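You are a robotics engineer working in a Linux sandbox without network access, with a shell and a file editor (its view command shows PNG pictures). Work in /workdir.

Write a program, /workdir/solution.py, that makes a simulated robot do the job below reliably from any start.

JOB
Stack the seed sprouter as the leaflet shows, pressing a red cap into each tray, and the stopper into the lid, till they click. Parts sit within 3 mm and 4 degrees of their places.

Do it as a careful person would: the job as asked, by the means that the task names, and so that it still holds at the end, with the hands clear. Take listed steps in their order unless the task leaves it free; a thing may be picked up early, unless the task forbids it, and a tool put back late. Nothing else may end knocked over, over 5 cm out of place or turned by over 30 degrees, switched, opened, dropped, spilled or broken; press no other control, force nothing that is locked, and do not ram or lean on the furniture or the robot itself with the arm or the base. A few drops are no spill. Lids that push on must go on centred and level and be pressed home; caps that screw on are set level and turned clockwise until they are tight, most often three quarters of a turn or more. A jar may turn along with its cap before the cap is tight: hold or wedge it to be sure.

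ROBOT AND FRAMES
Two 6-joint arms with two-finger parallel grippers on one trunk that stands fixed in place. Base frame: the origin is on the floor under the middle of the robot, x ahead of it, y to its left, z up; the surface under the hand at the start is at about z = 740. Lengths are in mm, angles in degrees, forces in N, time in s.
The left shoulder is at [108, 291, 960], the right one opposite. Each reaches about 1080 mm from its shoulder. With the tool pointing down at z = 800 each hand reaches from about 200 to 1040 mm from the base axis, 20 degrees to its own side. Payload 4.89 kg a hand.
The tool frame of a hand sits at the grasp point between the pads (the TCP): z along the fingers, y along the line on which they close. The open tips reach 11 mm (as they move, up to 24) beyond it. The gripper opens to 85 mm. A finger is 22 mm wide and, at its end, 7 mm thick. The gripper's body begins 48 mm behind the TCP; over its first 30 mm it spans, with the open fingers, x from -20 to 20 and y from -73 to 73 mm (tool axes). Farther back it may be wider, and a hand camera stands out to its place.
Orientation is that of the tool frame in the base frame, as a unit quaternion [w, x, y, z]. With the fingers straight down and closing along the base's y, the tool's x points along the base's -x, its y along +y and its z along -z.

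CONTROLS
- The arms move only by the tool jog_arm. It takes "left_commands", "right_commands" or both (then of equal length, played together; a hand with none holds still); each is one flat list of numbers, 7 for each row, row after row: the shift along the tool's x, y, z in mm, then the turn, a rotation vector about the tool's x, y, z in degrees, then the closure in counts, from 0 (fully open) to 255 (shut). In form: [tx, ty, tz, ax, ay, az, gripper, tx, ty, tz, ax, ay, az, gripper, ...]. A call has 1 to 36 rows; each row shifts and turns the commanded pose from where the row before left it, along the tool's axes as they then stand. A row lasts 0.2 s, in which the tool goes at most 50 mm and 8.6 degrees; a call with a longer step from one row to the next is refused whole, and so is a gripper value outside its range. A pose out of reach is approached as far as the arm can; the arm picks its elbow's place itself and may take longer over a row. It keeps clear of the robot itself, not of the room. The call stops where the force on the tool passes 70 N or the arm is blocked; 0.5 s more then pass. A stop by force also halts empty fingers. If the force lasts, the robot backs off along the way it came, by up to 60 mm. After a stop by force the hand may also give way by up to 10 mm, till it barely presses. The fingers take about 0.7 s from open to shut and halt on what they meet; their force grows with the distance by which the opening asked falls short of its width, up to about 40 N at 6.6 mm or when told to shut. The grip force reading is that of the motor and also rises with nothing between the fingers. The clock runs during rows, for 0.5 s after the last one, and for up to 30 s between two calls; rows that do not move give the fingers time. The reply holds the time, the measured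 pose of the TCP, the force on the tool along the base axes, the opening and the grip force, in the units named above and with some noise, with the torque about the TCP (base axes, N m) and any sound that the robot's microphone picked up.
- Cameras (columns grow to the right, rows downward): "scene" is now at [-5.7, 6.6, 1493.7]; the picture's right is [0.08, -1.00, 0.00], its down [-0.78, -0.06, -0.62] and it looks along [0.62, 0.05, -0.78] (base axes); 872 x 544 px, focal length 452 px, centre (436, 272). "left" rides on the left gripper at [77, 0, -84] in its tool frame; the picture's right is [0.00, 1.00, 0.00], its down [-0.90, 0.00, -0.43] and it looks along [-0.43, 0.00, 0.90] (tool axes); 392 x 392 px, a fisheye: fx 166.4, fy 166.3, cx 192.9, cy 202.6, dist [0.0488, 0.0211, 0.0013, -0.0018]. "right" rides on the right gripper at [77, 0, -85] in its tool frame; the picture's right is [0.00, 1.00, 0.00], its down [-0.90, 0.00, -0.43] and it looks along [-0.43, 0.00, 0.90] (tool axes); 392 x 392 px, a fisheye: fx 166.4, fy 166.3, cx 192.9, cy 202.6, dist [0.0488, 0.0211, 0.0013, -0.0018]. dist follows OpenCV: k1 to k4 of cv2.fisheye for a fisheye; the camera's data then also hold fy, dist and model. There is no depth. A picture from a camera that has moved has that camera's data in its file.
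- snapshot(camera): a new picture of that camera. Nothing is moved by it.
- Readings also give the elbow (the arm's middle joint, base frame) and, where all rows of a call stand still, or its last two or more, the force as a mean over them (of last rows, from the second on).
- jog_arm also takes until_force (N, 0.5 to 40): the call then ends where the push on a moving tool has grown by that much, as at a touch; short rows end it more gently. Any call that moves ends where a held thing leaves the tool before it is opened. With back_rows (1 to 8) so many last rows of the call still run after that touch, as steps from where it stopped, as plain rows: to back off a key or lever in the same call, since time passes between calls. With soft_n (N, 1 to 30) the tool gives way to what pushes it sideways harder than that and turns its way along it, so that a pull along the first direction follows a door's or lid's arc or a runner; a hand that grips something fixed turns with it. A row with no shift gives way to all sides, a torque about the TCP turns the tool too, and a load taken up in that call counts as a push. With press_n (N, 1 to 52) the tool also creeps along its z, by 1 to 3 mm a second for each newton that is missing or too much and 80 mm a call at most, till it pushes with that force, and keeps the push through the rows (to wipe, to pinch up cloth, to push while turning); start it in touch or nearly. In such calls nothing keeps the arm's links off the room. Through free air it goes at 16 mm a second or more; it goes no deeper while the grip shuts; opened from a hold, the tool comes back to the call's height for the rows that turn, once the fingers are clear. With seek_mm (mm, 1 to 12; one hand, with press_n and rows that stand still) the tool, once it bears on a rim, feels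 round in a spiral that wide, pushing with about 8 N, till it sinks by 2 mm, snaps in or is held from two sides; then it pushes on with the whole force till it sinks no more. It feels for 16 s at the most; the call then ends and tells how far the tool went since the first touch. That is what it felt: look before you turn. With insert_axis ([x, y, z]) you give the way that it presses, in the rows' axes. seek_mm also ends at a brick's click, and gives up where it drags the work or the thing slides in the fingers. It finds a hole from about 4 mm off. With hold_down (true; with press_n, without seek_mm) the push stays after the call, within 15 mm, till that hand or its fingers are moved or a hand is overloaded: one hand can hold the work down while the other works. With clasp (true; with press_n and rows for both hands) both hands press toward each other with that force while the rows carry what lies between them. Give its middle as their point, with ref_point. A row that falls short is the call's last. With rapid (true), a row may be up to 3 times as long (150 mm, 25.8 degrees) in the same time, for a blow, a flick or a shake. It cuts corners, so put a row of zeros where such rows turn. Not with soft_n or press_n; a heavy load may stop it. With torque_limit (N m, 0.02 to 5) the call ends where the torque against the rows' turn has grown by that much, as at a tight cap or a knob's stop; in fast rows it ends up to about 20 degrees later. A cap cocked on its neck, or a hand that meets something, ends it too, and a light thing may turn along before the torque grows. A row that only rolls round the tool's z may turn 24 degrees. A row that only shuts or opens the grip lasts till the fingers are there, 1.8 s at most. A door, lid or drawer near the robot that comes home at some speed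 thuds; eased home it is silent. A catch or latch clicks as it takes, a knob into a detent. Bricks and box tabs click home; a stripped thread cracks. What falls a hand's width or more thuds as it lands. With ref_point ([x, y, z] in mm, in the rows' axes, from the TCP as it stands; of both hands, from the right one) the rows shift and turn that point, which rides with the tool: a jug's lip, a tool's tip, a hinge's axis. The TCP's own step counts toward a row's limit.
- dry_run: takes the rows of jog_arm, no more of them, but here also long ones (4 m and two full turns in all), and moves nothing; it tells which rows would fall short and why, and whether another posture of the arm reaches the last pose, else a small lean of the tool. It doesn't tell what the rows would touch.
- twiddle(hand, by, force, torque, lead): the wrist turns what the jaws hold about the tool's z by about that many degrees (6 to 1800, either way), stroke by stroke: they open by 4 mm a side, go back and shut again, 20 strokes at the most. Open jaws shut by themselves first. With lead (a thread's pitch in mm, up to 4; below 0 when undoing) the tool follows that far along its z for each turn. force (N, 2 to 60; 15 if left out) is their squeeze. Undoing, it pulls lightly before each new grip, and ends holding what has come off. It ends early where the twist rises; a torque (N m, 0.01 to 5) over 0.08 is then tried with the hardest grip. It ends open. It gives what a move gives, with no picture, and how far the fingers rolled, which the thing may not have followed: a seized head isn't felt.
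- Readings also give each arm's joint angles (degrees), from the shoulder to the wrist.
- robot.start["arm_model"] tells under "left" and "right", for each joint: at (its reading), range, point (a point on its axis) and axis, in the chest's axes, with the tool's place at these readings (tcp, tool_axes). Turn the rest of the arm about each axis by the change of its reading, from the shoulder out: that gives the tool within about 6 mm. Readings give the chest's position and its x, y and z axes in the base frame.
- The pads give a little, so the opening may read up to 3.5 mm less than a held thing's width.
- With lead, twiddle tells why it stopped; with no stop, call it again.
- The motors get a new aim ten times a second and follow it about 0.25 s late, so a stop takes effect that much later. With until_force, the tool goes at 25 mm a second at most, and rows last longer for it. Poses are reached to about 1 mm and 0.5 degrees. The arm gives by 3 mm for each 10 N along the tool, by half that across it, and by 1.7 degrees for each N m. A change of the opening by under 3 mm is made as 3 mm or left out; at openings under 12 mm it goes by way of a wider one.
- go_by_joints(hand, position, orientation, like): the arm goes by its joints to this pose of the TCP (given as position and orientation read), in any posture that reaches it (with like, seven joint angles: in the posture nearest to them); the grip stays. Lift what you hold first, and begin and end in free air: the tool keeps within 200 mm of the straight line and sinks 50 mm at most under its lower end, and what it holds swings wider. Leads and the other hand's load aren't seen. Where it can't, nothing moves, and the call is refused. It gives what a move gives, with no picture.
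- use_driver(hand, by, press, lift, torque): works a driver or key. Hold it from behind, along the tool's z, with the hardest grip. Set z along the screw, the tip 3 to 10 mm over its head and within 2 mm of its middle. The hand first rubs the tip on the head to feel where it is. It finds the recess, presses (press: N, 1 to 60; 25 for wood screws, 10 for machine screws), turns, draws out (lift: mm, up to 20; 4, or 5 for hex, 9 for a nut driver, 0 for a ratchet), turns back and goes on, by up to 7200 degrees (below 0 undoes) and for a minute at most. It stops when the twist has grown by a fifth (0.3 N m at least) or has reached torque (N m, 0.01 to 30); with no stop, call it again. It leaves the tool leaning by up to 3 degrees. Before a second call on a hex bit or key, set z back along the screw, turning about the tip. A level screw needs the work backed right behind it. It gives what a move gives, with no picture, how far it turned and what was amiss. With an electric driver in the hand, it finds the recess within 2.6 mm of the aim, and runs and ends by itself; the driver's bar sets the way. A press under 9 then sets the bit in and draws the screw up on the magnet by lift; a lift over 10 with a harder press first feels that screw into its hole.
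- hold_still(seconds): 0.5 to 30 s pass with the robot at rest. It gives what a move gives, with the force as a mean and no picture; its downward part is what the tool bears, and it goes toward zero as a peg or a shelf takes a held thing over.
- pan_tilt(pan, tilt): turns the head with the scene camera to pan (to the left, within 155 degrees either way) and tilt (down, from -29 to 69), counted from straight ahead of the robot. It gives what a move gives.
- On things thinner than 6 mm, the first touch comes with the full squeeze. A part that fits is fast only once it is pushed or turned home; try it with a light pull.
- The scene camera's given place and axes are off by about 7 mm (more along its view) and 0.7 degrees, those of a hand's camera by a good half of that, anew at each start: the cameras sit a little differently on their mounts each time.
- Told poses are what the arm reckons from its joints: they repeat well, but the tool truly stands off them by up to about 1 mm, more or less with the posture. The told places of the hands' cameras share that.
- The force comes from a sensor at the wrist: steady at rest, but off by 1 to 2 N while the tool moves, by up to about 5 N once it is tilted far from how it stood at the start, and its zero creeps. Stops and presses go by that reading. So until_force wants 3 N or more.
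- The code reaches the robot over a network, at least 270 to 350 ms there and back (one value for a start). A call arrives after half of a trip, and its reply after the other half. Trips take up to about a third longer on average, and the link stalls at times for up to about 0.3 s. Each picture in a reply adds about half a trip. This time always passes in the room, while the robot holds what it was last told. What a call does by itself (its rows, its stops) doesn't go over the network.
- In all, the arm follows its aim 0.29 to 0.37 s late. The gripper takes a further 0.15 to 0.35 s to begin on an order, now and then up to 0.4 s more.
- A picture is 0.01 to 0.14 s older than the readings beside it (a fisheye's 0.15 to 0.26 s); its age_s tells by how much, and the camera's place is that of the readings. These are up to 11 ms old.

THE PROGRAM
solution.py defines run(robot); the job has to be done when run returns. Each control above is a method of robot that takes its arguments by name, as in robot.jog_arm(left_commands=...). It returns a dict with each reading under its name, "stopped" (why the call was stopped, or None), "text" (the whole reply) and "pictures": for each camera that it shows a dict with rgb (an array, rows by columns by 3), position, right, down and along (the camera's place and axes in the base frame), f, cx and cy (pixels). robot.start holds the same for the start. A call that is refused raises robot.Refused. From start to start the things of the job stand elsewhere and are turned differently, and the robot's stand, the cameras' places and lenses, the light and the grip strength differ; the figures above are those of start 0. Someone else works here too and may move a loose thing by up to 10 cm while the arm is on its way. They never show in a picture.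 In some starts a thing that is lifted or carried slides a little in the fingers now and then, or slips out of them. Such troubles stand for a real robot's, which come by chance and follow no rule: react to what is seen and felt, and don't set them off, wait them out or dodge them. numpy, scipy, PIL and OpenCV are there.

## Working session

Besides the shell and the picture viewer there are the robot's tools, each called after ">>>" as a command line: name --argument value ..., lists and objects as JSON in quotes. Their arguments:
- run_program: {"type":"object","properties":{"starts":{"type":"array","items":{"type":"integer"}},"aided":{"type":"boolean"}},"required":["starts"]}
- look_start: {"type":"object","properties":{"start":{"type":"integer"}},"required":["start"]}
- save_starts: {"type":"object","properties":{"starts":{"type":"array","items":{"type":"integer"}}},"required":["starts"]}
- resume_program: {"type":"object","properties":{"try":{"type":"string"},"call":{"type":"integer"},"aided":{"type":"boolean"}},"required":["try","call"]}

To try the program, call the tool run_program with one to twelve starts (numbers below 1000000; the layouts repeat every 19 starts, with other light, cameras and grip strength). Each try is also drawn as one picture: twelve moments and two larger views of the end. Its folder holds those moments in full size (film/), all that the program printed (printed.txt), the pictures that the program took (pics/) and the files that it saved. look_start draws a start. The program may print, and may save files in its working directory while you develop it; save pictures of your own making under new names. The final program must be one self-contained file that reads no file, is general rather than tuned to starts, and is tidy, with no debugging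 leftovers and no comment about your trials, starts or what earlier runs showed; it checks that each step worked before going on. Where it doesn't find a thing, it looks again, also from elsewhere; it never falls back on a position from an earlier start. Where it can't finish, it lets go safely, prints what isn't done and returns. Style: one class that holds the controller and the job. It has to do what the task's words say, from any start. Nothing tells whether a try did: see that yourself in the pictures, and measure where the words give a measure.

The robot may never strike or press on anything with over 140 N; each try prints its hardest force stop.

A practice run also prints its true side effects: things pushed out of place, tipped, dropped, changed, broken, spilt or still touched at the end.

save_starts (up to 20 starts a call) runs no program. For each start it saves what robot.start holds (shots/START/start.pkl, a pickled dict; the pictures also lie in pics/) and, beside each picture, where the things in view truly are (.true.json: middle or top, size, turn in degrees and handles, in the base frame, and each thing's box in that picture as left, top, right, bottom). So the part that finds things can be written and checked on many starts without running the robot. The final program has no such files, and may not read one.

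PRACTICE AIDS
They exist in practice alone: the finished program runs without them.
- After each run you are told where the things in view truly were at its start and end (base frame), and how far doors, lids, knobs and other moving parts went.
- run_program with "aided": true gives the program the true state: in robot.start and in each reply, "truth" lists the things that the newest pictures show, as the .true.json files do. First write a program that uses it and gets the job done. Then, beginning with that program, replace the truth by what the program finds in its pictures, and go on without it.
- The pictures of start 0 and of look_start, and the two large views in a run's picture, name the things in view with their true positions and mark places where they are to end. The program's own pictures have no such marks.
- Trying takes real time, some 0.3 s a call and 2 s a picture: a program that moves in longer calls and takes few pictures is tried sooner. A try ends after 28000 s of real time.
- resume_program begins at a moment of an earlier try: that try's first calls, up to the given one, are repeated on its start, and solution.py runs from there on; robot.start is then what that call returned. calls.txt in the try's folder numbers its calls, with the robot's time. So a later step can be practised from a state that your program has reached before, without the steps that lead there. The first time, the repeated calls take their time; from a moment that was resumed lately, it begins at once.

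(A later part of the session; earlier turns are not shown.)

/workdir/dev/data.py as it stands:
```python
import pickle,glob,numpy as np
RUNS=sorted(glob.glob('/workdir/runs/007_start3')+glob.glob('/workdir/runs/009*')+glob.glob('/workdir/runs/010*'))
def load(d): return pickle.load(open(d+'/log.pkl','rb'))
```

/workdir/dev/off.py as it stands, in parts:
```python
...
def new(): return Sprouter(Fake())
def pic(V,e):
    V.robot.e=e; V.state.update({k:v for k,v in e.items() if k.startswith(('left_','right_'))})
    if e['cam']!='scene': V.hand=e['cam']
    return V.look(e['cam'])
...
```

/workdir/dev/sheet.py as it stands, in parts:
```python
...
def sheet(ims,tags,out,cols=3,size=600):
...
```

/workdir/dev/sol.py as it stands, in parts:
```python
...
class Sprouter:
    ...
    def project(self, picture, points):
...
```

```bash
cd /workdir; cat dev/trace.py dev/drop.py dev/ed.py dev/sum.py dev/sheet.py dev/off.py; ls runs
```

```text
import pickle, traceback
np.set_printoptions(precision=1, suppress=True, linewidth=200)
LOG = open('log.txt', 'w', buffering=1)
def say(*a): print(*a, file=LOG)
def brief(v):
    if isinstance(v, Item):
        if hasattr(v, 'raw'): return 'pic'
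        return f"<{v.kind} {v.base} ax {np.round(v.axis, 2).tolist()} m {getattr(v, 'match', 0):.2f}>"
    if isinstance(v, np.ndarray) and v.shape == (3, 3):
        return f"R(yaw {np.degrees(np.arctan2(-v[0, 1], v[1, 1])):.0f} lean {np.degrees(np.arcsin(-v[2, 0])):.0f})"
    if isinstance(v, (tuple, list)): return '(' + ', '.join(brief(x) for x in v) + ')'
    if isinstance(v, float): return f'{v:.2f}'
    return str(v)
class Traced(Sprouter):
    def __init__(s, robot):
        super().__init__(robot); s.log = []; s.tag = ['start']; s.truth = {}
    def call(s, control, **k):
        r = super().call(control, **k)
        if r.get('heard'): say('   HEARD', r['heard'], s.state['t'], s.tag[-1])
        if r.get('stopped') and 'changed by' not in r['stopped']: say('   STOP', r['stopped'][:160])
        if control == 'snapshot':
            s.log.append(dict(tag='/'.join(s.tag[1:]) + ' ' + (s.todo or ['-'])[0], cam=k['camera'], pic=r['pictures'][k['camera']], truth=r.get('truth'), mount=s.mount[k['camera']].copy(), load=s.load and dict(vars(s.load)), stack=list(s.stack), centre=s.centre, **{q: s.state[q] for q in s.state if q.startswith(('left_', 'right_'))}))
        if s.tag[-1] == 'press' and control == 'jog_arm': say('      p', s.pose()[0], s.force())
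        return r
    def true(s, kind, near):
        T = [t for t in s.state.get('truth') or [] if kind.split()[0] in t['name']]
        if not T: return 'true ?'
        t = min(T, key=lambda t: np.linalg.norm(np.array(t['centre']) - near))
        return f"true {t['centre']} tilt {t['tilt']} {t['foot_top_z']}"
    def save(s): pickle.dump(s.log, open('log.pkl', 'wb'))
def wrap(name):
    f = getattr(Sprouter, name)
    def g(s, *a, **k):
        own = name not in ('touch', 'stands', 'closed_end', 'offset', 'check_load', 'facing')
        if own: s.tag.append(name)
        try: r = f(s, *a, **k)
        except RuntimeError as e:
            say(f"{s.state['t']:6.1f} {name} RAISED {e}"); raise
        finally:
            if own: s.tag.pop()
        extra = ''
        if name in ('locate', 'examine'): extra = s.true(r.kind, r.base)
        if name == 'stands': extra = f'shade {s.shade(a[0], a[1], *[(x * KINDS[a[1].kind].radius, KINDS[a[1].kind].height) for x in (0.55, 0.7)]):.2f}'
        if name == 'touch': extra = f'at {s.pose()[0]} F {s.force()}'
        if name == 'calibrate': extra = f'{s.mount[s.hand]} {s.centre}'
        if name in ('sight_stack', 'check_top', 'press_home'): extra = f'centre {s.centre} ' + s.true(s.stack[-1], s.top().base)
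        if name in ('pick', 'check_load'):
            p, R = s.pose(); extra = f'w {s.width()} load {brief(s.load)} is {p + R @ s.load.base} ' + s.true(s.load.kind, p)
        if name == 'choose_grasp': extra = f'clear {s.clearance(r[0] + s.body() @ r[1].T, s.obstacles()):.0f} slack {s.slack(r[0] + 35 * UP, r[1]):.0f}'
        say(f"{s.state['t']:6.1f} #{len(s.log) - 1} {s.hand[0]} {name}{brief(a)} -> {brief(r)} {extra}")
        return r
    setattr(Traced, name, g)
for n in 'calibrate search locate examine closed_end stands choose_grasp pick touch set_aside offset check_load sight_stack put_in press press_home check_top recover facing'.split(): wrap(n)
_fit = Sprouter.fit
def fit(s, pictures, part, play, *a, **k):
    r = _fit(s, pictures, part, play, *a, **k)
    if len(pictures) > 1 and s.tag[-1] in ('check_top', 'calibrate', 'examine'): say('      fit', len(pictures), brief(r), f'tilt {s.tilt(r):.1f}')
    return r
Traced.fit = fit
def run(robot):
    s = Traced(robot)
    try: s.run()
    finally: s.save()

import json
class Dropper(Traced):
    """dev only: lets go of a load at planned moments. plan: {(step, try number): where}"""
    plan = {}
    def due(s, where):
        step = len(STEPS) - len(s.todo)
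        p = s.plan.get(step)
        if p and p[0][0] == where: return p.pop(0)
    def drop(s):
        say('   DROP', s.load.kind, s.pose()[0])
        z = [0.] * 6
        s.robot.jog_arm(**{s.hand + '_commands': (z + [60]) * 4})
        s.jog([np.zeros(6)] * 6)
    def pick(s, part):
        r = super().pick(part)
        p = s.due('pick')
        if p:
            if len(p) > 1: s.move([*s.pose()[0][:2], p[1]], s.pose()[1])
            s.drop()
        return r
    def check_load(s, picture):
        p = s.due('stack')
        if p:
            if len(p) > 1:
                pos, R = s.pose(); s.move([*(s.centre + p[1] - (R @ s.load.base)[:2]), pos[2]], R)
            s.drop()
        return super().check_load(picture)
def run(robot):
    s = Dropper(robot)
    g = [t for t in robot.start['truth'] if 'green' in t['name']][0]['centre']
    s.plan = PLANS[int(g[0])]
    try: s.run()
    finally: s.save()
class Ed:
    def __init__(s, path='/workdir/dev/sol.py'): s.path=path; s.s=open(path).read()
    def swap(s, start, end, new):
        a = s.s.index(start); b = s.s.index(end, a); s.s = s.s[:a] + new + s.s[b:]
    def rep(s, old, new):
        assert s.s.count(old) == 1, (s.s.count(old), old); s.s = s.s.replace(old, new)
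    def save(s): compile(s.s, s.path, 'exec'); open(s.path,'w').write(s.s)
# short digest of traced runs
import re,sys,numpy as np
for run in sys.argv[1:]:
    print('==',run)
    out=[]; tilts=[]; 
    for l in open(run+'/log.txt'):
        l=l.rstrip()
        if 'RAISED' in l or 'thud' in l or ('STOP' in l and 'held thing' not in l): print('   ',l[:150])
        m=re.search(r'#\d+ (.) check_top.*centre \[([^\]]*)\] true \[([^\]]*)\]',l)
        if m: out.append(m[1]+str(tuple(int(float(v)) for v in m[3].split(',')[:2])).replace(' ',''))
        m=re.search(r'fit [23] <.*\[ *[-\d.]+ +[-\d.]+ +([-\d.]+) *\] ax.* m ([\d.]+)> tilt ([\d.]+)',l)
        if m: tilts.append(f'{m[3]}/{m[2][1:]}')
        m=re.search(r'choose_grasp\(<(\w+).*R\(yaw (\S+) lean (\S+)\).*clear (\S+) slack (\S+)',l)
        if m and (abs(float(m[2]))>0 or abs(float(m[3]))>0 or float(m[4])<12 or float(m[5])<30): print('    grasp',m.groups())
        m=re.search(r' (.) facing.*-> R\(yaw (\S+) lean (\S+)\)',l)
        if m and abs(float(m[2]))>0: out.append('['+m[2]+']')
        if 'examine(' in l: print('   ',l[:200])
    print('   ',' '.join(out)); print('    tilt/match',' '.join(tilts))
import sys,pickle,numpy as np,cv2
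def sheet(ims,tags,out,cols=3,size=600):
    rows=(len(ims)+cols-1)//cols
    M=np.zeros((rows*size,cols*size,3),np.uint8)
    for i,(im,t) in enumerate(zip(ims,tags)):
        k=size/max(im.shape[:2])
        im=cv2.resize(im,None,fx=k,fy=k,interpolation=cv2.INTER_CUBIC)[:size,:size].copy()
        cv2.putText(im,str(t),(5,18),0,0.55,(255,255,0),1,cv2.LINE_AA)
        M[(i//cols)*size:(i//cols)*size+im.shape[0],(i%cols)*size:(i%cols)*size+im.shape[1]]=im
    cv2.imwrite(out,M[...,::-1])
if __name__=='__main__':
    L=pickle.load(open(sys.argv[1]+'/log.pkl','rb'))
    idx=eval(sys.argv[2]) if len(sys.argv)>2 else range(len(L))
    box=eval(sys.argv[3]) if len(sys.argv)>3 else None
    cols=int(sys.argv[4]) if len(sys.argv)>4 else 3
    size=int(sys.argv[5]) if len(sys.argv)>5 else 600
    ims=[L[i]['pic']['rgb'] if box is None or L[i]['cam']=='scene' else L[i]['pic']['rgb'][box[1]:box[3],box[0]:box[2]] for i in idx]
    sheet(ims,[f"{i} {L[i]['tag']}" for i in idx],'/tmp/s.png',cols,size)
# offline harness: feeds logged pictures to the solution's own vision
import sys,json,time; sys.path[:0]=['/workdir/dev']
from data import *; from sol import *
np.set_printoptions(precision=2,suppress=True,linewidth=200)
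NAME={'bowl':'bowl','green tray':'green','orange tray':'orange','yellow tray':'yellow','lid':'lid','cap':'cap','stopper':'stopper'}
K={v:k for k,v in NAME.items()}
class Fake:
    start={}
    def snapshot(s,camera): return {'pictures':{camera:s.e['pic']}}
def new(): return Sprouter(Fake())
def pic(V,e):
    V.robot.e=e; V.state.update({k:v for k,v in e.items() if k.startswith(('left_','right_'))})
    if e['cam']!='scene': V.hand=e['cam']
    return V.look(e['cam'])
def truths(d): return json.load(open(f"/workdir/shots/{int(d.split('start')[1])%19}/pics/000_scene.true.json"))['things']
def cal(V,L,T):
    b=np.array([t for t in T if 'bowl' in t['name']][0]['centre'])
    for h in ('left','right'):
        P=[pic(V,e) for e in L if e['tag']=='cal' and e['cam']==h]
        G=[V.fit([p],V.spots(p,'bowl',740,b,60)[0],LEVEL,reaches=(14,6,2.5)) for p in P]
        V.fit(P,V.resting('bowl',b,740),FLAT,(8,8,4,2.5),(5,5,8,1,1,1),G)
002_start0
003_start0
004_start0
005_start0
006_start0
007_start1
007_start2
007_start3
008_start1
008_start2
008_start4
008_start5
008_start6
008_start7
009_start1
009_start2
010_start10
010_start11
010_start4
010_start5
010_start6
010_start7
010_start8
010_start9
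011_start11
012_start11
013_start2
014_start2
015_start0
016_start0
016_start12
017_start12
018_start1
018_start2
018_start3
018_start4
018_start5
018_start6
019_start12
019_start4
020_start13
020_start18
020_start2
020_start5
020_start6
020_start7
021_start0
021_start16
021_start17
021_start7
021_start8
021_start9
```

```bash
cd /workdir; cat runs/021_start0/log.txt | cut -c1-220 | tail -90
```

```text
 686.2 #67 l recover() -> None 
 688.9 #68 l stands(pic, <stopper [410.7 189.  740. ] ax [0.0, 0.0, 1.0] m 0.79>) -> True shade 0.94
 688.9 #68 l locate(stopper) -> <stopper [410.7 189.  740. ] ax [0.0, 0.0, 1.0] m 0.79> true [413.0, 190.0, 750.0] tilt 180 [740.0, 761.0]
 688.9 #68 l choose_grasp(<stopper [410.7 189.  740. ] ax [0.0, 0.0, 1.0] m 0.79>) -> ([410.7 189.  775. ], R(yaw -0 lean 0), 0) clear 72 slack 496
 700.1 #69 l touch(30.00) -> False at [411.1 188.8 774.4] F [0.5 0.  1. ]
 704.5 #69 l pick(<stopper [410.7 189.  740. ] ax [0.0, 0.0, 1.0] m 0.79>) -> 0 w 26.4 load <stopper [-0.   0.  34.8] ax [-0.0, 0.0, -1.0] m 0.00> is [410.4 189.1 909.8] true [413.0, 189.0, 920.0] tilt 180 [910.0, 931.0]
 704.5 #69 l facing(0) -> R(yaw -0 lean 0) 
 707.9 #70 l sight_stack(R(yaw -0 lean 0)) -> pic centre [580.3  99.8] true [580.0, 100.0, 876.0] tilt 0 [862.0, 889.0]
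 707.9 #70 l check_load(pic) -> None w 26.4 load <stopper [-0.  0. 37.] ax [-0.0, 0.0, -1.0] m 0.00> is [657.3  99.8 909. ] true [660.0, 100.0, 922.0] tilt 180 [911.0, 932.0]
 720.0 #70 l touch(26.85, 4) -> True at [579.4  99.4 924. ] F [-0.5  0.7  2. ]
 721.7 #70 l touch(12.85, 6) -> True at [579.4  99.4 924. ] F [-0.7  0.5  1.4]
 725.0 #71 l sight_stack(R(yaw -0 lean 0)) -> pic centre [580.3 100.2] true [580.0, 100.0, 876.0] tilt 0 [862.0, 889.0]
 725.0 #71 l check_load(pic) -> None w 26.4 load <stopper [-0.  0. 37.] ax [-0.0, 0.0, -1.0] m 0.00> is [656.9 100.6 910.8] true [660.0, 101.0, 923.0] tilt 180 [913.0, 934.0]
 736.9 #71 l touch(26.15, 4) -> True at [579.9  99.9 924. ] F [ 0.3 -0.4  0.7]
 738.6 #71 l touch(12.85, 6) -> True at [579.9  99.9 923.9] F [ 0.6 -0.7  0.7]
 741.9 #72 l sight_stack(R(yaw -0 lean 0)) -> pic centre [580.5  99.9] true [580.0, 100.0, 876.0] tilt 0 [862.0, 889.0]
 741.9 #72 l check_load(pic) -> None w 26.4 load <stopper [-0.  0. 37.] ax [-0.0, 0.0, -1.0] m 0.00> is [657.9 100.3 910.5] true [660.0, 100.0, 923.0] tilt 180 [912.0, 934.0]
 753.2 #72 l touch(26.05, 4) -> True at [582.4  99.9 928.3] F [-0.1  0.   0.8]
 754.9 #72 l touch(17.15, 6) -> True at [582.5  99.9 928.3] F [0.3 0.3 1.3]
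 758.2 #73 l sight_stack(R(yaw -0 lean 0)) -> pic centre [580.6  99.9] true [580.0, 100.0, 876.0] tilt 0 [862.0, 889.0]
 758.2 #73 l check_load(pic) -> None w 21.9 load <stopper [-0.  0. 37.] ax [-0.0, 0.0, -1.0] m 0.00> is [657.9 100.2 909.9] true [660.0, 102.0, 920.0] tilt 171 [906.0, 934.0]
 765.5 #73 l touch(25.85, 4) -> True at [578.8  99.8 928.6] F [0.2 0.6 1.1]
 767.2 #73 l touch(17.45, 6) -> True at [578.8  99.8 928.6] F [0.3 0.4 1.1]
 770.5 #74 l sight_stack(R(yaw -0 lean 0)) -> pic centre [580.4 100.2] true [580.0, 100.0, 876.0] tilt 0 [862.0, 889.0]
 770.5 #74 l check_load(pic) -> None w 21.9 load <stopper [-0.  -0.  39.1] ax [-0.0, 0.0, -1.0] m 0.00> is [657.6 100.6 909.6] true [660.0, 102.0, 922.0] tilt 171 [908.0, 935.0]
 780.8 #74 l touch(26.14, 4) -> True at [580.9  98.3 928.4] F [-0.2  0.2  0.7]
 782.6 touch RAISED the stopper slipped out of the fingers
 782.6 put_in RAISED the stopper slipped out of the fingers
 788.1 #75 l recover() -> None 
 790.9 #76 l stands(pic, <stopper [589.  98. 872.] ax [0.0, 0.0, 1.0] m 0.90>) -> False shade 0.80
      fit 3 <stopper [583.8  98.3 882. ] ax [0.0, 0.0, 1.0] m 0.83> tilt 0.0
      fit 3 <stopper [574.6  99.1 889.6] ax [0.79, -0.08, 0.6] m 0.51> tilt 53.0
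      fit 3 <stopper [575.7  91.7 889.9] ax [0.62, 0.51, 0.6] m 0.54> tilt 53.0
      fit 3 <stopper [585.3  87.6 890. ] ax [-0.15, 0.79, 0.6] m 0.58> tilt 53.0
      fit 3 <stopper [591.5  89.8 888.2] ax [-0.53, 0.6, 0.6] m 0.62> tilt 53.0
      fit 3 <stopper [594.9  98.4 888.9] ax [-0.8, -0.01, 0.6] m 0.71> tilt 53.0
      fit 3 <stopper [592.  106.2 888.4] ax [-0.57, -0.56, 0.6] m 0.63> tilt 53.0
      fit 3 <stopper [585.3 109.  890.1] ax [-0.13, -0.79, 0.6] m 0.61> tilt 53.0
      fit 3 <stopper [575.8 104.3 890.2] ax [0.62, -0.5, 0.6] m 0.52> tilt 53.0
      fit 3 <stopper [571.   97.8 896.7] ax [1.0, 0.03, 0.0] m 0.57> tilt 90.0
      fit 3 <stopper [575.7  88.5 897. ] ax [0.64, 0.77, 0.0] m 0.59> tilt 90.0
      fit 3 <stopper [582.6  85.7 896.4] ax [0.11, 0.99, 0.0] m 0.55> tilt 90.0
      fit 3 <stopper [591.7  89.2 897.1] ax [-0.67, 0.74, 0.0] m 0.55> tilt 90.0
      fit 3 <stopper [595.6  98.4 896.7] ax [-1.0, -0.01, 0.0] m 0.53> tilt 90.0
      fit 3 <stopper [591.9 107.3 896.8] ax [-0.67, -0.74, 0.0] m 0.58> tilt 90.0
      fit 3 <stopper [582.6 110.8 896.6] ax [0.11, -0.99, 0.0] m 0.54> tilt 90.0
      fit 3 <stopper [576.6 108.7 896.4] ax [0.58, -0.81, 0.0] m 0.50> tilt 90.0
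      fit 3 <stopper [583.8  98.3 911. ] ax [0.0, -0.0, -1.0] m 0.83> tilt 180.0
 800.8 #79 l examine(<stopper [589.  98. 872.] ax [0.0, 0.0, 1.0] m 0.90>) -> <stopper [583.8  98.3 882. ] ax [0.0, 0.0, 1.0] m 0.83> true [583.0, 98.0, 900.0] tilt 180 [889.0, 910.0]
 800.8 #79 l locate(stopper) -> <stopper [583.8  98.3 882. ] ax [0.0, 0.0, 1.0] m 0.83> true [583.0, 98.0, 900.0] tilt 180 [889.0, 910.0]
 800.8 #79 l choose_grasp(<stopper [583.8  98.3 882. ] ax [0.0, 0.0, 1.0] m 0.83>) -> ([583.8  98.3 917. ], R(yaw -0 lean 0), 0) clear 37 slack 256
 814.9 #79 l touch(30.32) -> False at [583.8  98.1 916.4] F [-0.5 -0.3  0.9]
 818.9 #79 l pick(<stopper [583.8  98.3 882. ] ax [0.0, 0.0, 1.0] m 0.83>) -> 0 w 26.4 load <stopper [-0.   0.  34.6] ax [-0.0, 0.0, -1.0] m 0.00> is [584.3  98.7 910.7] true [584.0, 99.0, 928.0] tilt 180 [918.0, 939.0]
 818.9 #79 l facing(0) -> R(yaw -0 lean 0) 
 820.7 #80 l sight_stack(R(yaw -0 lean 0)) -> pic centre [580.9  99.5] true [580.0, 99.0, 876.0] tilt 0 [862.0, 889.0]
 820.7 #80 l check_load(pic) -> None w 26.4 load <stopper [-0.   0.  34.6] ax [-0.0, 0.0, -1.0] m 0.00> is [657.6 100.1 910.1] true [657.0, 100.0, 928.0] tilt 180 [917.0, 938.0]
 829.7 #80 l touch(25.68, 4) -> True at [581.2  99.7 916.5] F [-0.2 -0.3  1.5]
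 831.4 #80 l touch(7.68, 6) -> True at [581.2  99.7 916.5] F [-0.3 -0.2  2.1]
 834.5 #80 l put_in(R(yaw -0 lean 0)) -> None 
 834.5 #80 l facing() -> R(yaw -0 lean 0) 
      p [581.   99.5 952.3] [-0.1 -0.2  0.3]
      p [580.9  99.8 939.4] [-0.4  0.2  0.3]
      p [580.6  99.7 934.7] [-0.2  1.2  0.4]
 840.3 #80 l touch(18) -> True at [580.6  99.7 934.7] F [-0.2  1.2  0.4]
      p [580.7  99.6 934.8] [0.  1.5 0.3]
 841.6 #80 l press(stopper, R(yaw -0 lean 0), 3) -> None 
 843.2 #81 l sight_stack(R(yaw -0 lean 0)) -> pic centre [580.9  99.5] true [580.0, 100.0, 876.0] tilt 0 [862.0, 889.0]
      p [580.5  99.7 952.4] [ 0.3 -0.6  0. ]
      p [581.4  99.7 939.6] [-0.2  0.6  0.2]
      p [580.4  99.7 939.7] [ 0.1 -0.2 -0.2]
      p [581.5  99.  939.1] [-0.2  0.5  0.2]
      p [580.3  99.9 939.5] [-0.4  0.2  0.4]
      p [580.8  99.2 934.7] [0.5 0.  0.7]
 853.4 #81 l touch(18) -> True at [580.8  99.2 934.7] F [0.5 0.  0.7]
      p [580.5  99.9 935.3] [ 0.  -0.6  0.3]
 854.8 #81 l press(stopper, R(yaw -0 lean 0), 3) -> None 
 856.3 #82 l sight_stack(R(yaw -0 lean 0)) -> pic centre [581.   99.5] true [580.0, 100.0, 876.0] tilt 0 [862.0, 889.0]
      p [580.8  99.4 952. ] [0.2 0.  0. ]
      p [580.8  99.5 939.9] [0.  0.6 0.5]
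      p [581.   99.5 934.6] [ 0.2 -0.1  0.5]
 862.6 #82 l touch(18) -> True at [581.   99.5 934.6] F [ 0.2 -0.1  0.5]
      p [580.9  99.5 934.6] [0.3 0.  0.2]
 864.0 #82 l press(stopper, R(yaw -0 lean 0), 3) -> None 
 865.5 #83 l sight_stack(R(yaw -0 lean 0)) -> pic centre [580.9  99.3] true [580.0, 100.0, 876.0] tilt 0 [862.0, 889.0]
 865.5 #83 l press_home(stopper, R(yaw -0 lean 0), 3) -> None centre [580.9  99.3] true [580.0, 100.0, 876.0] tilt 0 [862.0, 889.0]
 865.5 #83 l facing() -> R(yaw -0 lean 0) 
 867.5 #84 l sight_stack(R(yaw -0 lean 0)) -> pic centre [580.8  99.5] true [580.0, 100.0, 876.0] tilt 0 [862.0, 889.0]
 867.5 #84 l offset() -> [-0.1 -0.5] 
      fit 2 <lid [581.   99.3 863.5] ax [0.0, -0.01, 1.0] m 0.97> tilt 0.7
 869.6 #85 l check_top(R(yaw -0 lean 0)) -> None centre [580.8  99.5] true [580.0, 100.0, 876.0] tilt 0 [862.0, 889.0]
```

```bash
cd /workdir; cat runs/021_start17/log.txt | grep -v '      p ' | grep -v '      fit' | cut -c1-240 | tail -120
```

```text
 491.0 #55 r facing() -> R(yaw -0 lean 0) 
 492.7 #56 r sight_stack(R(yaw -0 lean 0)) -> pic centre [629.5  50.1] true [630.0, 50.0, 822.0] tilt 0 [804.0, 840.0]
 492.7 #56 r offset() -> [-0.4  0.3] 
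 494.8 #57 r check_top(R(yaw -0 lean 0)) -> None centre [629.5  50.1] true [630.0, 50.0, 822.0] tilt 0 [804.0, 840.0]
 502.3 #58 l stands(pic, <yellow tray [721.6 349.2 740. ] ax [0.0, 0.0, 1.0] m 0.96>) -> True shade 0.95
 502.3 #58 l locate(yellow tray) -> <yellow tray [721.6 349.2 740. ] ax [0.0, 0.0, 1.0] m 0.96> true [721.0, 349.0, 758.0] tilt 0 [740.0, 776.0]
 502.3 #58 l choose_grasp(<yellow tray [721.6 349.2 740. ] ax [0.0, 0.0, 1.0] m 0.96>) -> ([721.6 290.5 780. ], R(yaw -0 lean 0), 0) clear 121 slack 239
 513.8 #59 l touch(30.60) -> False at [721.3 290.5 779.1] F [ 0.1 -1.1 -0.4]
 517.9 #59 l pick(<yellow tray [721.6 349.2 740. ] ax [0.0, 0.0, 1.0] m 0.96>) -> 0 w 4.1 load <yellow tray [ 0.  58.7 39.2] ax [-0.0, 0.0, -1.0] m 0.00> is [721.1 349.1 860.8] true [722.0, 349.0, 879.0] tilt 0 [860.0, 897.0]
 517.9 #59 l facing(0) -> R(yaw -0 lean 0) 
   HEARD thud 519.7 sight_stack
   STOP stopped in row 5 (left hand): the held thing left the tool; the commanded pose is now the measured one
 519.7 sight_stack RAISED the yellow tray slipped out of the fingers
 519.7 put_in RAISED the yellow tray slipped out of the fingers
 524.7 #60 l recover() -> None 
 528.8 #61 l stands(pic, <yellow tray [731.1 313.1 740. ] ax [0.0, 0.0, 1.0] m 0.94>) -> True shade 0.99
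 528.8 #61 l locate(yellow tray) -> <yellow tray [731.1 313.1 740. ] ax [0.0, 0.0, 1.0] m 0.94> true [731.0, 313.0, 758.0] tilt 0 [740.0, 776.0]
 528.8 #61 l choose_grasp(<yellow tray [731.1 313.1 740. ] ax [0.0, 0.0, 1.0] m 0.94>) -> ([731.1 254.4 780. ], R(yaw -0 lean 0), 0) clear 94 slack 222
 541.4 #62 l touch(29.70) -> False at [731.7 254.1 779.6] F [ 0.  -1.  -0.5]
 545.3 #62 l pick(<yellow tray [731.1 313.1 740. ] ax [0.0, 0.0, 1.0] m 0.94>) -> 0 w 4.1 load <yellow tray [ 0.  58.7 39.7] ax [-0.0, 0.0, -1.0] m 0.00> is [730.7 313.4 861. ] true [732.0, 313.0, 879.0] tilt 1 [860.0, 898.0]
 545.3 #62 l facing(0) -> R(yaw -0 lean 0) 
 548.4 #63 l sight_stack(R(yaw -0 lean 0)) -> pic centre [629.2  50.5] true [630.0, 50.0, 822.0] tilt 0 [804.0, 840.0]
 548.4 #63 l check_load(pic) -> None w 4.1 load <yellow tray [ 0.  58.7 39.7] ax [-0.0, 0.0, -1.0] m 0.00> is [707.1 109.  859.7] true [708.0, 109.0, 878.0] tilt 0 [859.0, 896.0]
 561.2 #63 l touch(24.60, 4) -> True at [629.4  -8.5 872.6] F [ 0.  -0.7 -0.2]
 563.6 #63 l touch(7.90, 4) -> True at [629.3  -8.3 869. ] F [ 0.2 -0.8  0.6]
 563.6 #63 l offset() -> [-0.6  0.5] 
 572.6 #63 l put_in(R(yaw -0 lean 0)) -> None 
 572.6 #63 l facing() -> R(yaw -0 lean 0) 
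 575.7 #64 l sight_stack(R(yaw -0 lean 0)) -> pic centre [630.   49.5] true [630.0, 49.0, 851.0] tilt 0 [833.0, 869.0]
 575.7 #64 l offset() -> [ 0.2 -0.5] 
 577.9 #65 l check_top(R(yaw -0 lean 0)) -> None centre [630.   49.5] true [630.0, 49.0, 851.0] tilt 0 [833.0, 869.0]
 583.3 #66 l stands(pic, <cap [318.9 166.3 740. ] ax [0.0, 0.0, 1.0] m 0.68>) -> False shade 0.93
 593.4 #69 l closed_end((pic, pic, pic), <cap [311.2 163.6 748. ] ax [0.97, 0.26, 0.0] m 0.86>) -> 0.18 
 593.4 #69 l examine(<cap [318.9 166.3 740. ] ax [0.0, 0.0, 1.0] m 0.68>) -> <cap [311.2 163.6 748. ] ax [0.97, 0.26, 0.0] m 0.86> true [320.0, 166.0, 748.0] tilt 90 [737.0, 758.0]
 593.4 #69 l locate(cap) -> <cap [311.2 163.6 748. ] ax [0.97, 0.26, 0.0] m 0.86> true [320.0, 166.0, 748.0] tilt 90 [737.0, 758.0]
 593.4 #69 l choose_grasp(<cap [311.2 163.6 748. ] ax [0.97, 0.26, 0.0] m 0.86>) -> ([336.  170.2 766.9], R(yaw 15 lean -45), -45.00) clear 19 slack 412
 606.7 #70 l touch(30.33) -> False at [337.1 170.7 766.1] F [-2.1  0.3  0.4]
 611.1 #70 l pick(<cap [311.2 163.6 748. ] ax [0.97, 0.26, 0.0] m 0.86>) -> -45.00 w 15.9 load <cap [ 5.5  0.  31.2] ax [-0.71, -0.0, -0.71] m 0.00> is [310.4 164.1 898.5] true [318.0, 166.0, 898.0] tilt 90 [887.0, 909.0]
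 621.0 #70 l touch(30) -> True at [401.5 179.6 767.1] F [ 1.3 -1.9 -1.4]
 623.9 #70 l set_aside(-45.00) -> None 
 626.3 #71 l stands(pic, <cap [420.6 179.2 740. ] ax [0.0, 0.0, 1.0] m 0.94>) -> True shade 0.99
 626.3 #71 l locate(cap) -> <cap [420.6 179.2 740. ] ax [0.0, 0.0, 1.0] m 0.94> true [420.0, 179.0, 748.0] tilt 0 [740.0, 757.0]
 626.3 #71 l choose_grasp(<cap [420.6 179.2 740. ] ax [0.0, 0.0, 1.0] m 0.94>) -> ([420.6 179.2 770. ], R(yaw -0 lean 0), 0) clear 57 slack 483
 637.6 #72 l touch(29.80) -> False at [421.2 179.6 769.6] F [ 0.  -1.5 -0.5]
 641.8 #72 l pick(<cap [420.6 179.2 740. ] ax [0.0, 0.0, 1.0] m 0.94>) -> 0 w 15.9 load <cap [-0.  -0.  29.5] ax [-0.0, 0.0, -1.0] m 0.00> is [420.4 179.5 892. ] true [420.0, 179.0, 900.0] tilt 0 [892.0, 909.0]
 641.8 #72 l facing(0) -> R(yaw -0 lean 0) 
 645.6 #73 l sight_stack(R(yaw -0 lean 0)) -> pic centre [629.7  49.3] true [630.0, 49.0, 851.0] tilt 0 [833.0, 869.0]
   DROP cap [629.8  91.8 919.8]
 653.4 put_in RAISED the cap slipped out of the fingers
 658.7 #74 l recover() -> None 
 661.4 #75 l stands(pic, <cap [612.2  87.4 844. ] ax [0.0, 0.0, 1.0] m 0.52>) -> False shade 0.97
 671.7 #78 l closed_end((pic, pic, pic), <cap [602.6  90.3 852.9] ax [0.99, -0.16, 0.0] m 0.61>) -> 0.01 
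 671.7 #78 l examine(<cap [612.2  87.4 844. ] ax [0.0, 0.0, 1.0] m 0.52>) -> <cap [602.6  90.3 852.9] ax [0.99, -0.16, 0.0] m 0.61> true [611.0, 89.0, 852.0] tilt 90 [841.0, 862.0]
 671.7 #78 l locate(cap) -> <cap [602.6  90.3 852.9] ax [0.99, -0.16, 0.0] m 0.61> true [611.0, 89.0, 852.0] tilt 90 [841.0, 862.0]
 671.7 choose_grasp RAISED there is no room to take the cap
 671.7 pick RAISED there is no room to take the cap
 678.1 #79 l recover() -> None 
 680.8 #80 l stands(pic, <cap [612.1  87.8 844. ] ax [0.0, 0.0, 1.0] m 0.51>) -> False shade 0.96
 691.0 #83 l closed_end((pic, pic, pic), <cap [602.7  90.  853.8] ax [0.99, -0.16, 0.0] m 0.60>) -> 0.03 
 691.0 #83 l examine(<cap [612.1  87.8 844. ] ax [0.0, 0.0, 1.0] m 0.51>) -> <cap [602.7  90.  853.8] ax [0.99, -0.16, 0.0] m 0.60> true [611.0, 89.0, 852.0] tilt 90 [841.0, 862.0]
 691.0 #83 l locate(cap) -> <cap [602.7  90.  853.8] ax [0.99, -0.16, 0.0] m 0.60> true [611.0, 89.0, 852.0] tilt 90 [841.0, 862.0]
 691.0 choose_grasp RAISED there is no room to take the cap
 691.0 pick RAISED there is no room to take the cap
 697.6 #84 l recover() -> None 
 700.4 #85 l stands(pic, <cap [612.1  87.7 844. ] ax [0.0, 0.0, 1.0] m 0.53>) -> False shade 0.94
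 710.8 #88 l closed_end((pic, pic, pic), <cap [602.5  90.2 852.9] ax [0.99, -0.16, 0.0] m 0.57>) -> 0.07 
 710.8 #88 l examine(<cap [612.1  87.7 844. ] ax [0.0, 0.0, 1.0] m 0.53>) -> <cap [602.5  90.2 852.9] ax [0.99, -0.16, 0.0] m 0.57> true [611.0, 89.0, 852.0] tilt 90 [841.0, 862.0]
 710.8 #88 l locate(cap) -> <cap [602.5  90.2 852.9] ax [0.99, -0.16, 0.0] m 0.57> true [611.0, 89.0, 852.0] tilt 90 [841.0, 862.0]
 710.8 choose_grasp RAISED there is no room to take the cap
 710.8 pick RAISED there is no room to take the cap
 717.5 #89 l recover() -> None 
 720.8 #90 l stands(pic, <cap [612.   87.6 844. ] ax [0.0, 0.0, 1.0] m 0.52>) -> False shade 0.96
 731.1 #93 l closed_end((pic, pic, pic), <cap [619.4  87.9 853. ] ax [-0.99, 0.14, 0.0] m 0.56>) -> 0.02 
 731.1 #93 l examine(<cap [612.   87.6 844. ] ax [0.0, 0.0, 1.0] m 0.52>) -> <cap [619.4  87.9 853. ] ax [-0.99, 0.14, 0.0] m 0.56> true [611.0, 89.0, 852.0] tilt 90 [841.0, 862.0]
 731.1 #93 l locate(cap) -> <cap [619.4  87.9 853. ] ax [-0.99, 0.14, 0.0] m 0.56> true [611.0, 89.0, 852.0] tilt 90 [841.0, 862.0]
 731.1 choose_grasp RAISED there is no room to take the cap
 731.1 pick RAISED there is no room to take the cap
 737.7 #94 l recover() -> None 
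 740.4 #95 l stands(pic, <cap [611.8  87.4 844. ] ax [0.0, 0.0, 1.0] m 0.48>) -> False shade 0.96
 750.7 #98 l closed_end((pic, pic, pic), <cap [619.7  87.7 852.5] ax [-0.99, 0.16, 0.0] m 0.61>) -> 0.02 
 750.7 #98 l examine(<cap [611.8  87.4 844. ] ax [0.0, 0.0, 1.0] m 0.48>) -> <cap [619.7  87.7 852.5] ax [-0.99, 0.16, 0.0] m 0.61> true [611.0, 89.0, 852.0] tilt 90 [841.0, 862.0]
 750.7 #98 l locate(cap) -> <cap [619.7  87.7 852.5] ax [-0.99, 0.16, 0.0] m 0.61> true [611.0, 89.0, 852.0] tilt 90 [841.0, 862.0]
 750.7 choose_grasp RAISED there is no room to take the cap
 750.7 pick RAISED there is no room to take the cap
 757.3 #99 l recover() -> None 
 759.9 #100 l stands(pic, <cap [612.3  87.5 844. ] ax [0.0, 0.0, 1.0] m 0.52>) -> False shade 0.96
 770.1 #103 l closed_end((pic, pic, pic), <cap [602.6  90.5 852.8] ax [0.99, -0.16, 0.0] m 0.58>) -> -0.01 
 770.1 #103 l examine(<cap [612.3  87.5 844. ] ax [0.0, 0.0, 1.0] m 0.52>) -> <cap [619.3  87.7 852.8] ax [-0.99, 0.16, -0.0] m 0.58> true [611.0, 89.0, 852.0] tilt 90 [841.0, 862.0]
 770.1 #103 l locate(cap) -> <cap [619.3  87.7 852.8] ax [-0.99, 0.16, -0.0] m 0.58> true [611.0, 89.0, 852.0] tilt 90 [841.0, 862.0]
 770.1 choose_grasp RAISED there is no room to take the cap
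 770.1 pick RAISED there is no room to take the cap
 776.6 #104 l recover() -> None 
 779.2 #105 l stands(pic, <cap [612.3  87.6 844. ] ax [0.0, 0.0, 1.0] m 0.54>) -> False shade 0.95
 789.7 #108 l closed_end((pic, pic, pic), <cap [619.6  87.6 852.9] ax [-0.99, 0.15, 0.0] m 0.60>) -> -0.01 
 789.7 #108 l examine(<cap [612.3  87.6 844. ] ax [0.0, 0.0, 1.0] m 0.54>) -> <cap [602.8  90.2 852.9] ax [0.99, -0.15, -0.0] m 0.60> true [611.0, 89.0, 852.0] tilt 90 [841.0, 862.0]
 789.7 #108 l locate(cap) -> <cap [602.8  90.2 852.9] ax [0.99, -0.15, -0.0] m 0.60> true [611.0, 89.0, 852.0] tilt 90 [841.0, 862.0]
 789.7 choose_grasp RAISED there is no room to take the cap
 789.7 pick RAISED there is no room to take the cap
 796.5 #109 l recover() -> None 
 799.3 #110 l stands(pic, <cap [612.3  87.7 844. ] ax [0.0, 0.0, 1.0] m 0.56>) -> False shade 0.98
 809.8 #113 l closed_end((pic, pic, pic), <cap [602.9  90.6 852.6] ax [0.99, -0.17, 0.0] m 0.61>) -> -0.05 
 809.8 #113 l examine(<cap [612.3  87.7 844. ] ax [0.0, 0.0, 1.0] m 0.56>) -> <cap [619.7  87.7 852.6] ax [-0.99, 0.17, -0.0] m 0.61> true [611.0, 89.0, 852.0] tilt 90 [841.0, 862.0]
 809.8 #113 l locate(cap) -> <cap [619.7  87.7 852.6] ax [-0.99, 0.17, -0.0] m 0.61> true [611.0, 89.0, 852.0] tilt 90 [841.0, 862.0]
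 809.8 choose_grasp RAISED there is no room to take the cap
 809.8 pick RAISED there is no room to take the cap
 816.1 #114 l recover() -> None 
 818.7 #115 l stands(pic, <cap [612.1  87.8 844. ] ax [0.0, 0.0, 1.0] m 0.50>) -> False shade 0.94
 829.0 #118 l closed_end((pic, pic, pic), <cap [602.5  90.  853.6] ax [0.99, -0.14, 0.0] m 0.59>) -> 0.01 
 829.0 #118 l examine(<cap [612.1  87.8 844. ] ax [0.0, 0.0, 1.0] m 0.50>) -> <cap [602.5  90.  853.6] ax [0.99, -0.14, 0.0] m 0.59> true [611.0, 89.0, 852.0] tilt 90 [841.0, 862.0]
 829.0 #118 l locate(cap) -> <cap [602.5  90.  853.6] ax [0.99, -0.14, 0.0] m 0.59> true [611.0, 89.0, 852.0] tilt 90 [841.0, 862.0]
 829.0 choose_grasp RAISED there is no room to take the cap
 829.0 pick RAISED there is no room to take the cap
 835.9 #119 l recover() -> None 
 838.5 #120 l stands(pic, <cap [612.5  87.5 844. ] ax [0.0, 0.0, 1.0] m 0.51>) -> False shade 0.98
 849.0 #123 l closed_end((pic, pic, pic), <cap [619.4  87.4 853.1] ax [-0.99, 0.15, 0.0] m 0.57>) -> -0.05 
 849.0 #123 l examine(<cap [612.5  87.5 844. ] ax [0.0, 0.0, 1.0] m 0.51>) -> <cap [602.6  90.  853.1] ax [0.99, -0.15, -0.0] m 0.57> true [611.0, 89.0, 852.0] tilt 90 [841.0, 862.0]
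 849.0 #123 l locate(cap) -> <cap [602.6  90.  853.1] ax [0.99, -0.15, -0.0] m 0.57> true [611.0, 89.0, 852.0] tilt 90 [841.0, 862.0]
 849.0 choose_grasp RAISED there is no room to take the cap
 849.0 pick RAISED there is no room to take the cap
 855.6 #124 l recover() -> None 
```

```bash
cd /workdir; python3 dev/sheet.py runs/021_start0 "[68,69,70,76,77,78,79,81,85]" "(96,60,296,260)" 3 500
```

```text
(no output)
```

View /tmp/s.png

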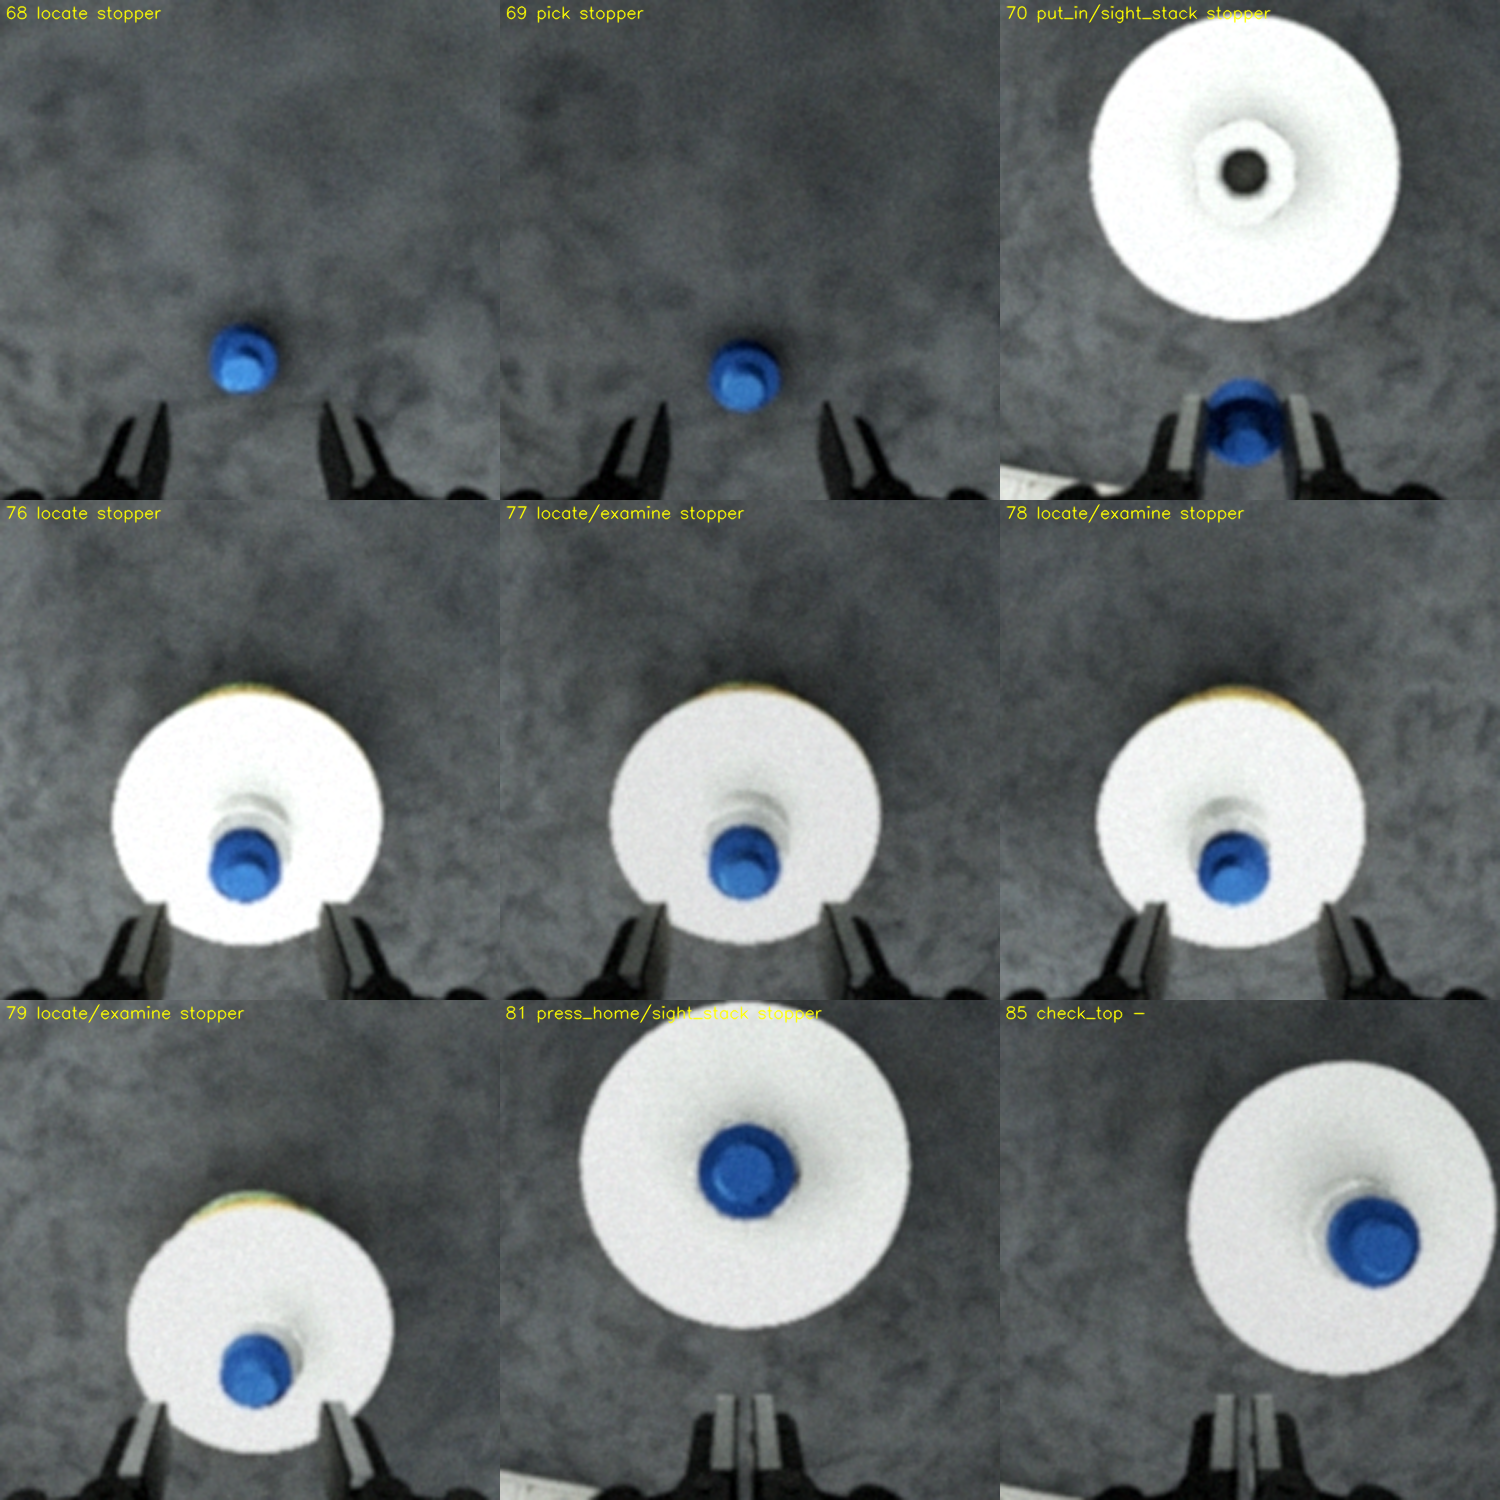

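```bash
cd /workdir; cat > /tmp/a.py <<'E'
import sys; sys.path.insert(0,'/workdir/dev')
from off import *
from sheet import sheet
import pickle,glob
ims=[];tags=[]
for run in sorted(glob.glob('runs/0[12][0189]_*')):
    try: L=pickle.load(open(run+'/log.pkl','rb'))
    except Exception as e: continue
    for i,e in enumerate(L):
        if e['tag']=='locate stopper' and e.get('truth'):
            t=[t for t in e['truth'] if 'stopper' in t['name']]
            if not t: continue
            V=new(); V.mount[e['cam']]=e['mount']; p=pic(V,e)
            u,v=V.project(p,np.array([t[0]['centre']]))[0].astype(int)
            if not (30<u<360 and 30<v<360): continue
            ims.append(e['pic']['rgb'][v-25:v+25,u-25:u+25]); tags.append(f"{run[5:]} {i} t{t[0]['tilt']}")
print(len(ims)); sheet(ims[:42],tags,'/tmp/s.png',7,220)
E
python3 /tmp/a.py; python3 -c "
import pickle;L=pickle.load(open('/workdir/runs/021_start17/log.pkl','rb'));print(L[67]['truth'])"
```

```text
33
[{'name': 'green seed tray', 'centre': [631.0, 49.0, 793.0], 'size': [122.0, 122.0, 36.0], 'yaw': -122.0, 'tilt': 0, 'foot_top_z': [775.0, 811.0]}, {'name': 'orange seed tray', 'centre': [630.0, 50.0, 822.0], 'size': [122.0, 122.0, 36.0], 'yaw': 145.0, 'tilt': 0, 'foot_top_z': [804.0, 840.0]}, {'name': 'yellow seed tray', 'centre': [630.0, 49.0, 851.0], 'size': [122.0, 122.0, 36.0], 'yaw': 24.0, 'tilt': 0, 'foot_top_z': [833.0, 869.0]}, {'name': 'sprouter lid', 'centre': [428.0, -104.0, 753.0], 'size': [120.0, 120.0, 27.0], 'yaw': -169.0, 'tilt': 0, 'foot_top_z': [740.0, 767.0]}, {'name': 'siphon cap', 'centre': [320.0, 166.0, 748.0], 'size': [16.0, 15.0, 17.0], 'yaw': 104.0, 'tilt': 90, 'foot_top_z': [737.0, 758.0]}, {'name': 'siphon cap', 'centre': [630.0, 50.0, 824.0], 'size': [16.0, 15.0, 17.0], 'yaw':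 31.0, 'tilt': 0, 'foot_top_z': [815.0, 832.0]}, {'name': 'siphon cap', 'centre': [631.0, 49.0, 795.0], 'size': [16.0, 15.0, 17.0], 'yaw': 153.0, 'tilt': 0, 'foot_top_z': [786.0, 803.0]}, {'name': 'vent stopper', 'centre': [502.0, 352.0, 750.0], 'size': [28.0, 28.0, 21.0], 'yaw': -165.0, 'tilt': 0, 'foot_top_z': [740.0, 761.0]}, {'name': 'sprouter bowl', 'centre': [630.0, 50.0, 761.0], 'size': [122.0, 122.0, 42.0], 'yaw': -90.0, 'tilt': 0, 'foot_top_z': [740.0, 782.0]}, {'name': 'leaflet', 'centre': [892.0, -293.0, 873.0], 'size': [420.0, 193.0, 265.0], 'yaw': -87.0, 'tilt': 0, 'foot_top_z': [740.0, 1005.0]}]
```

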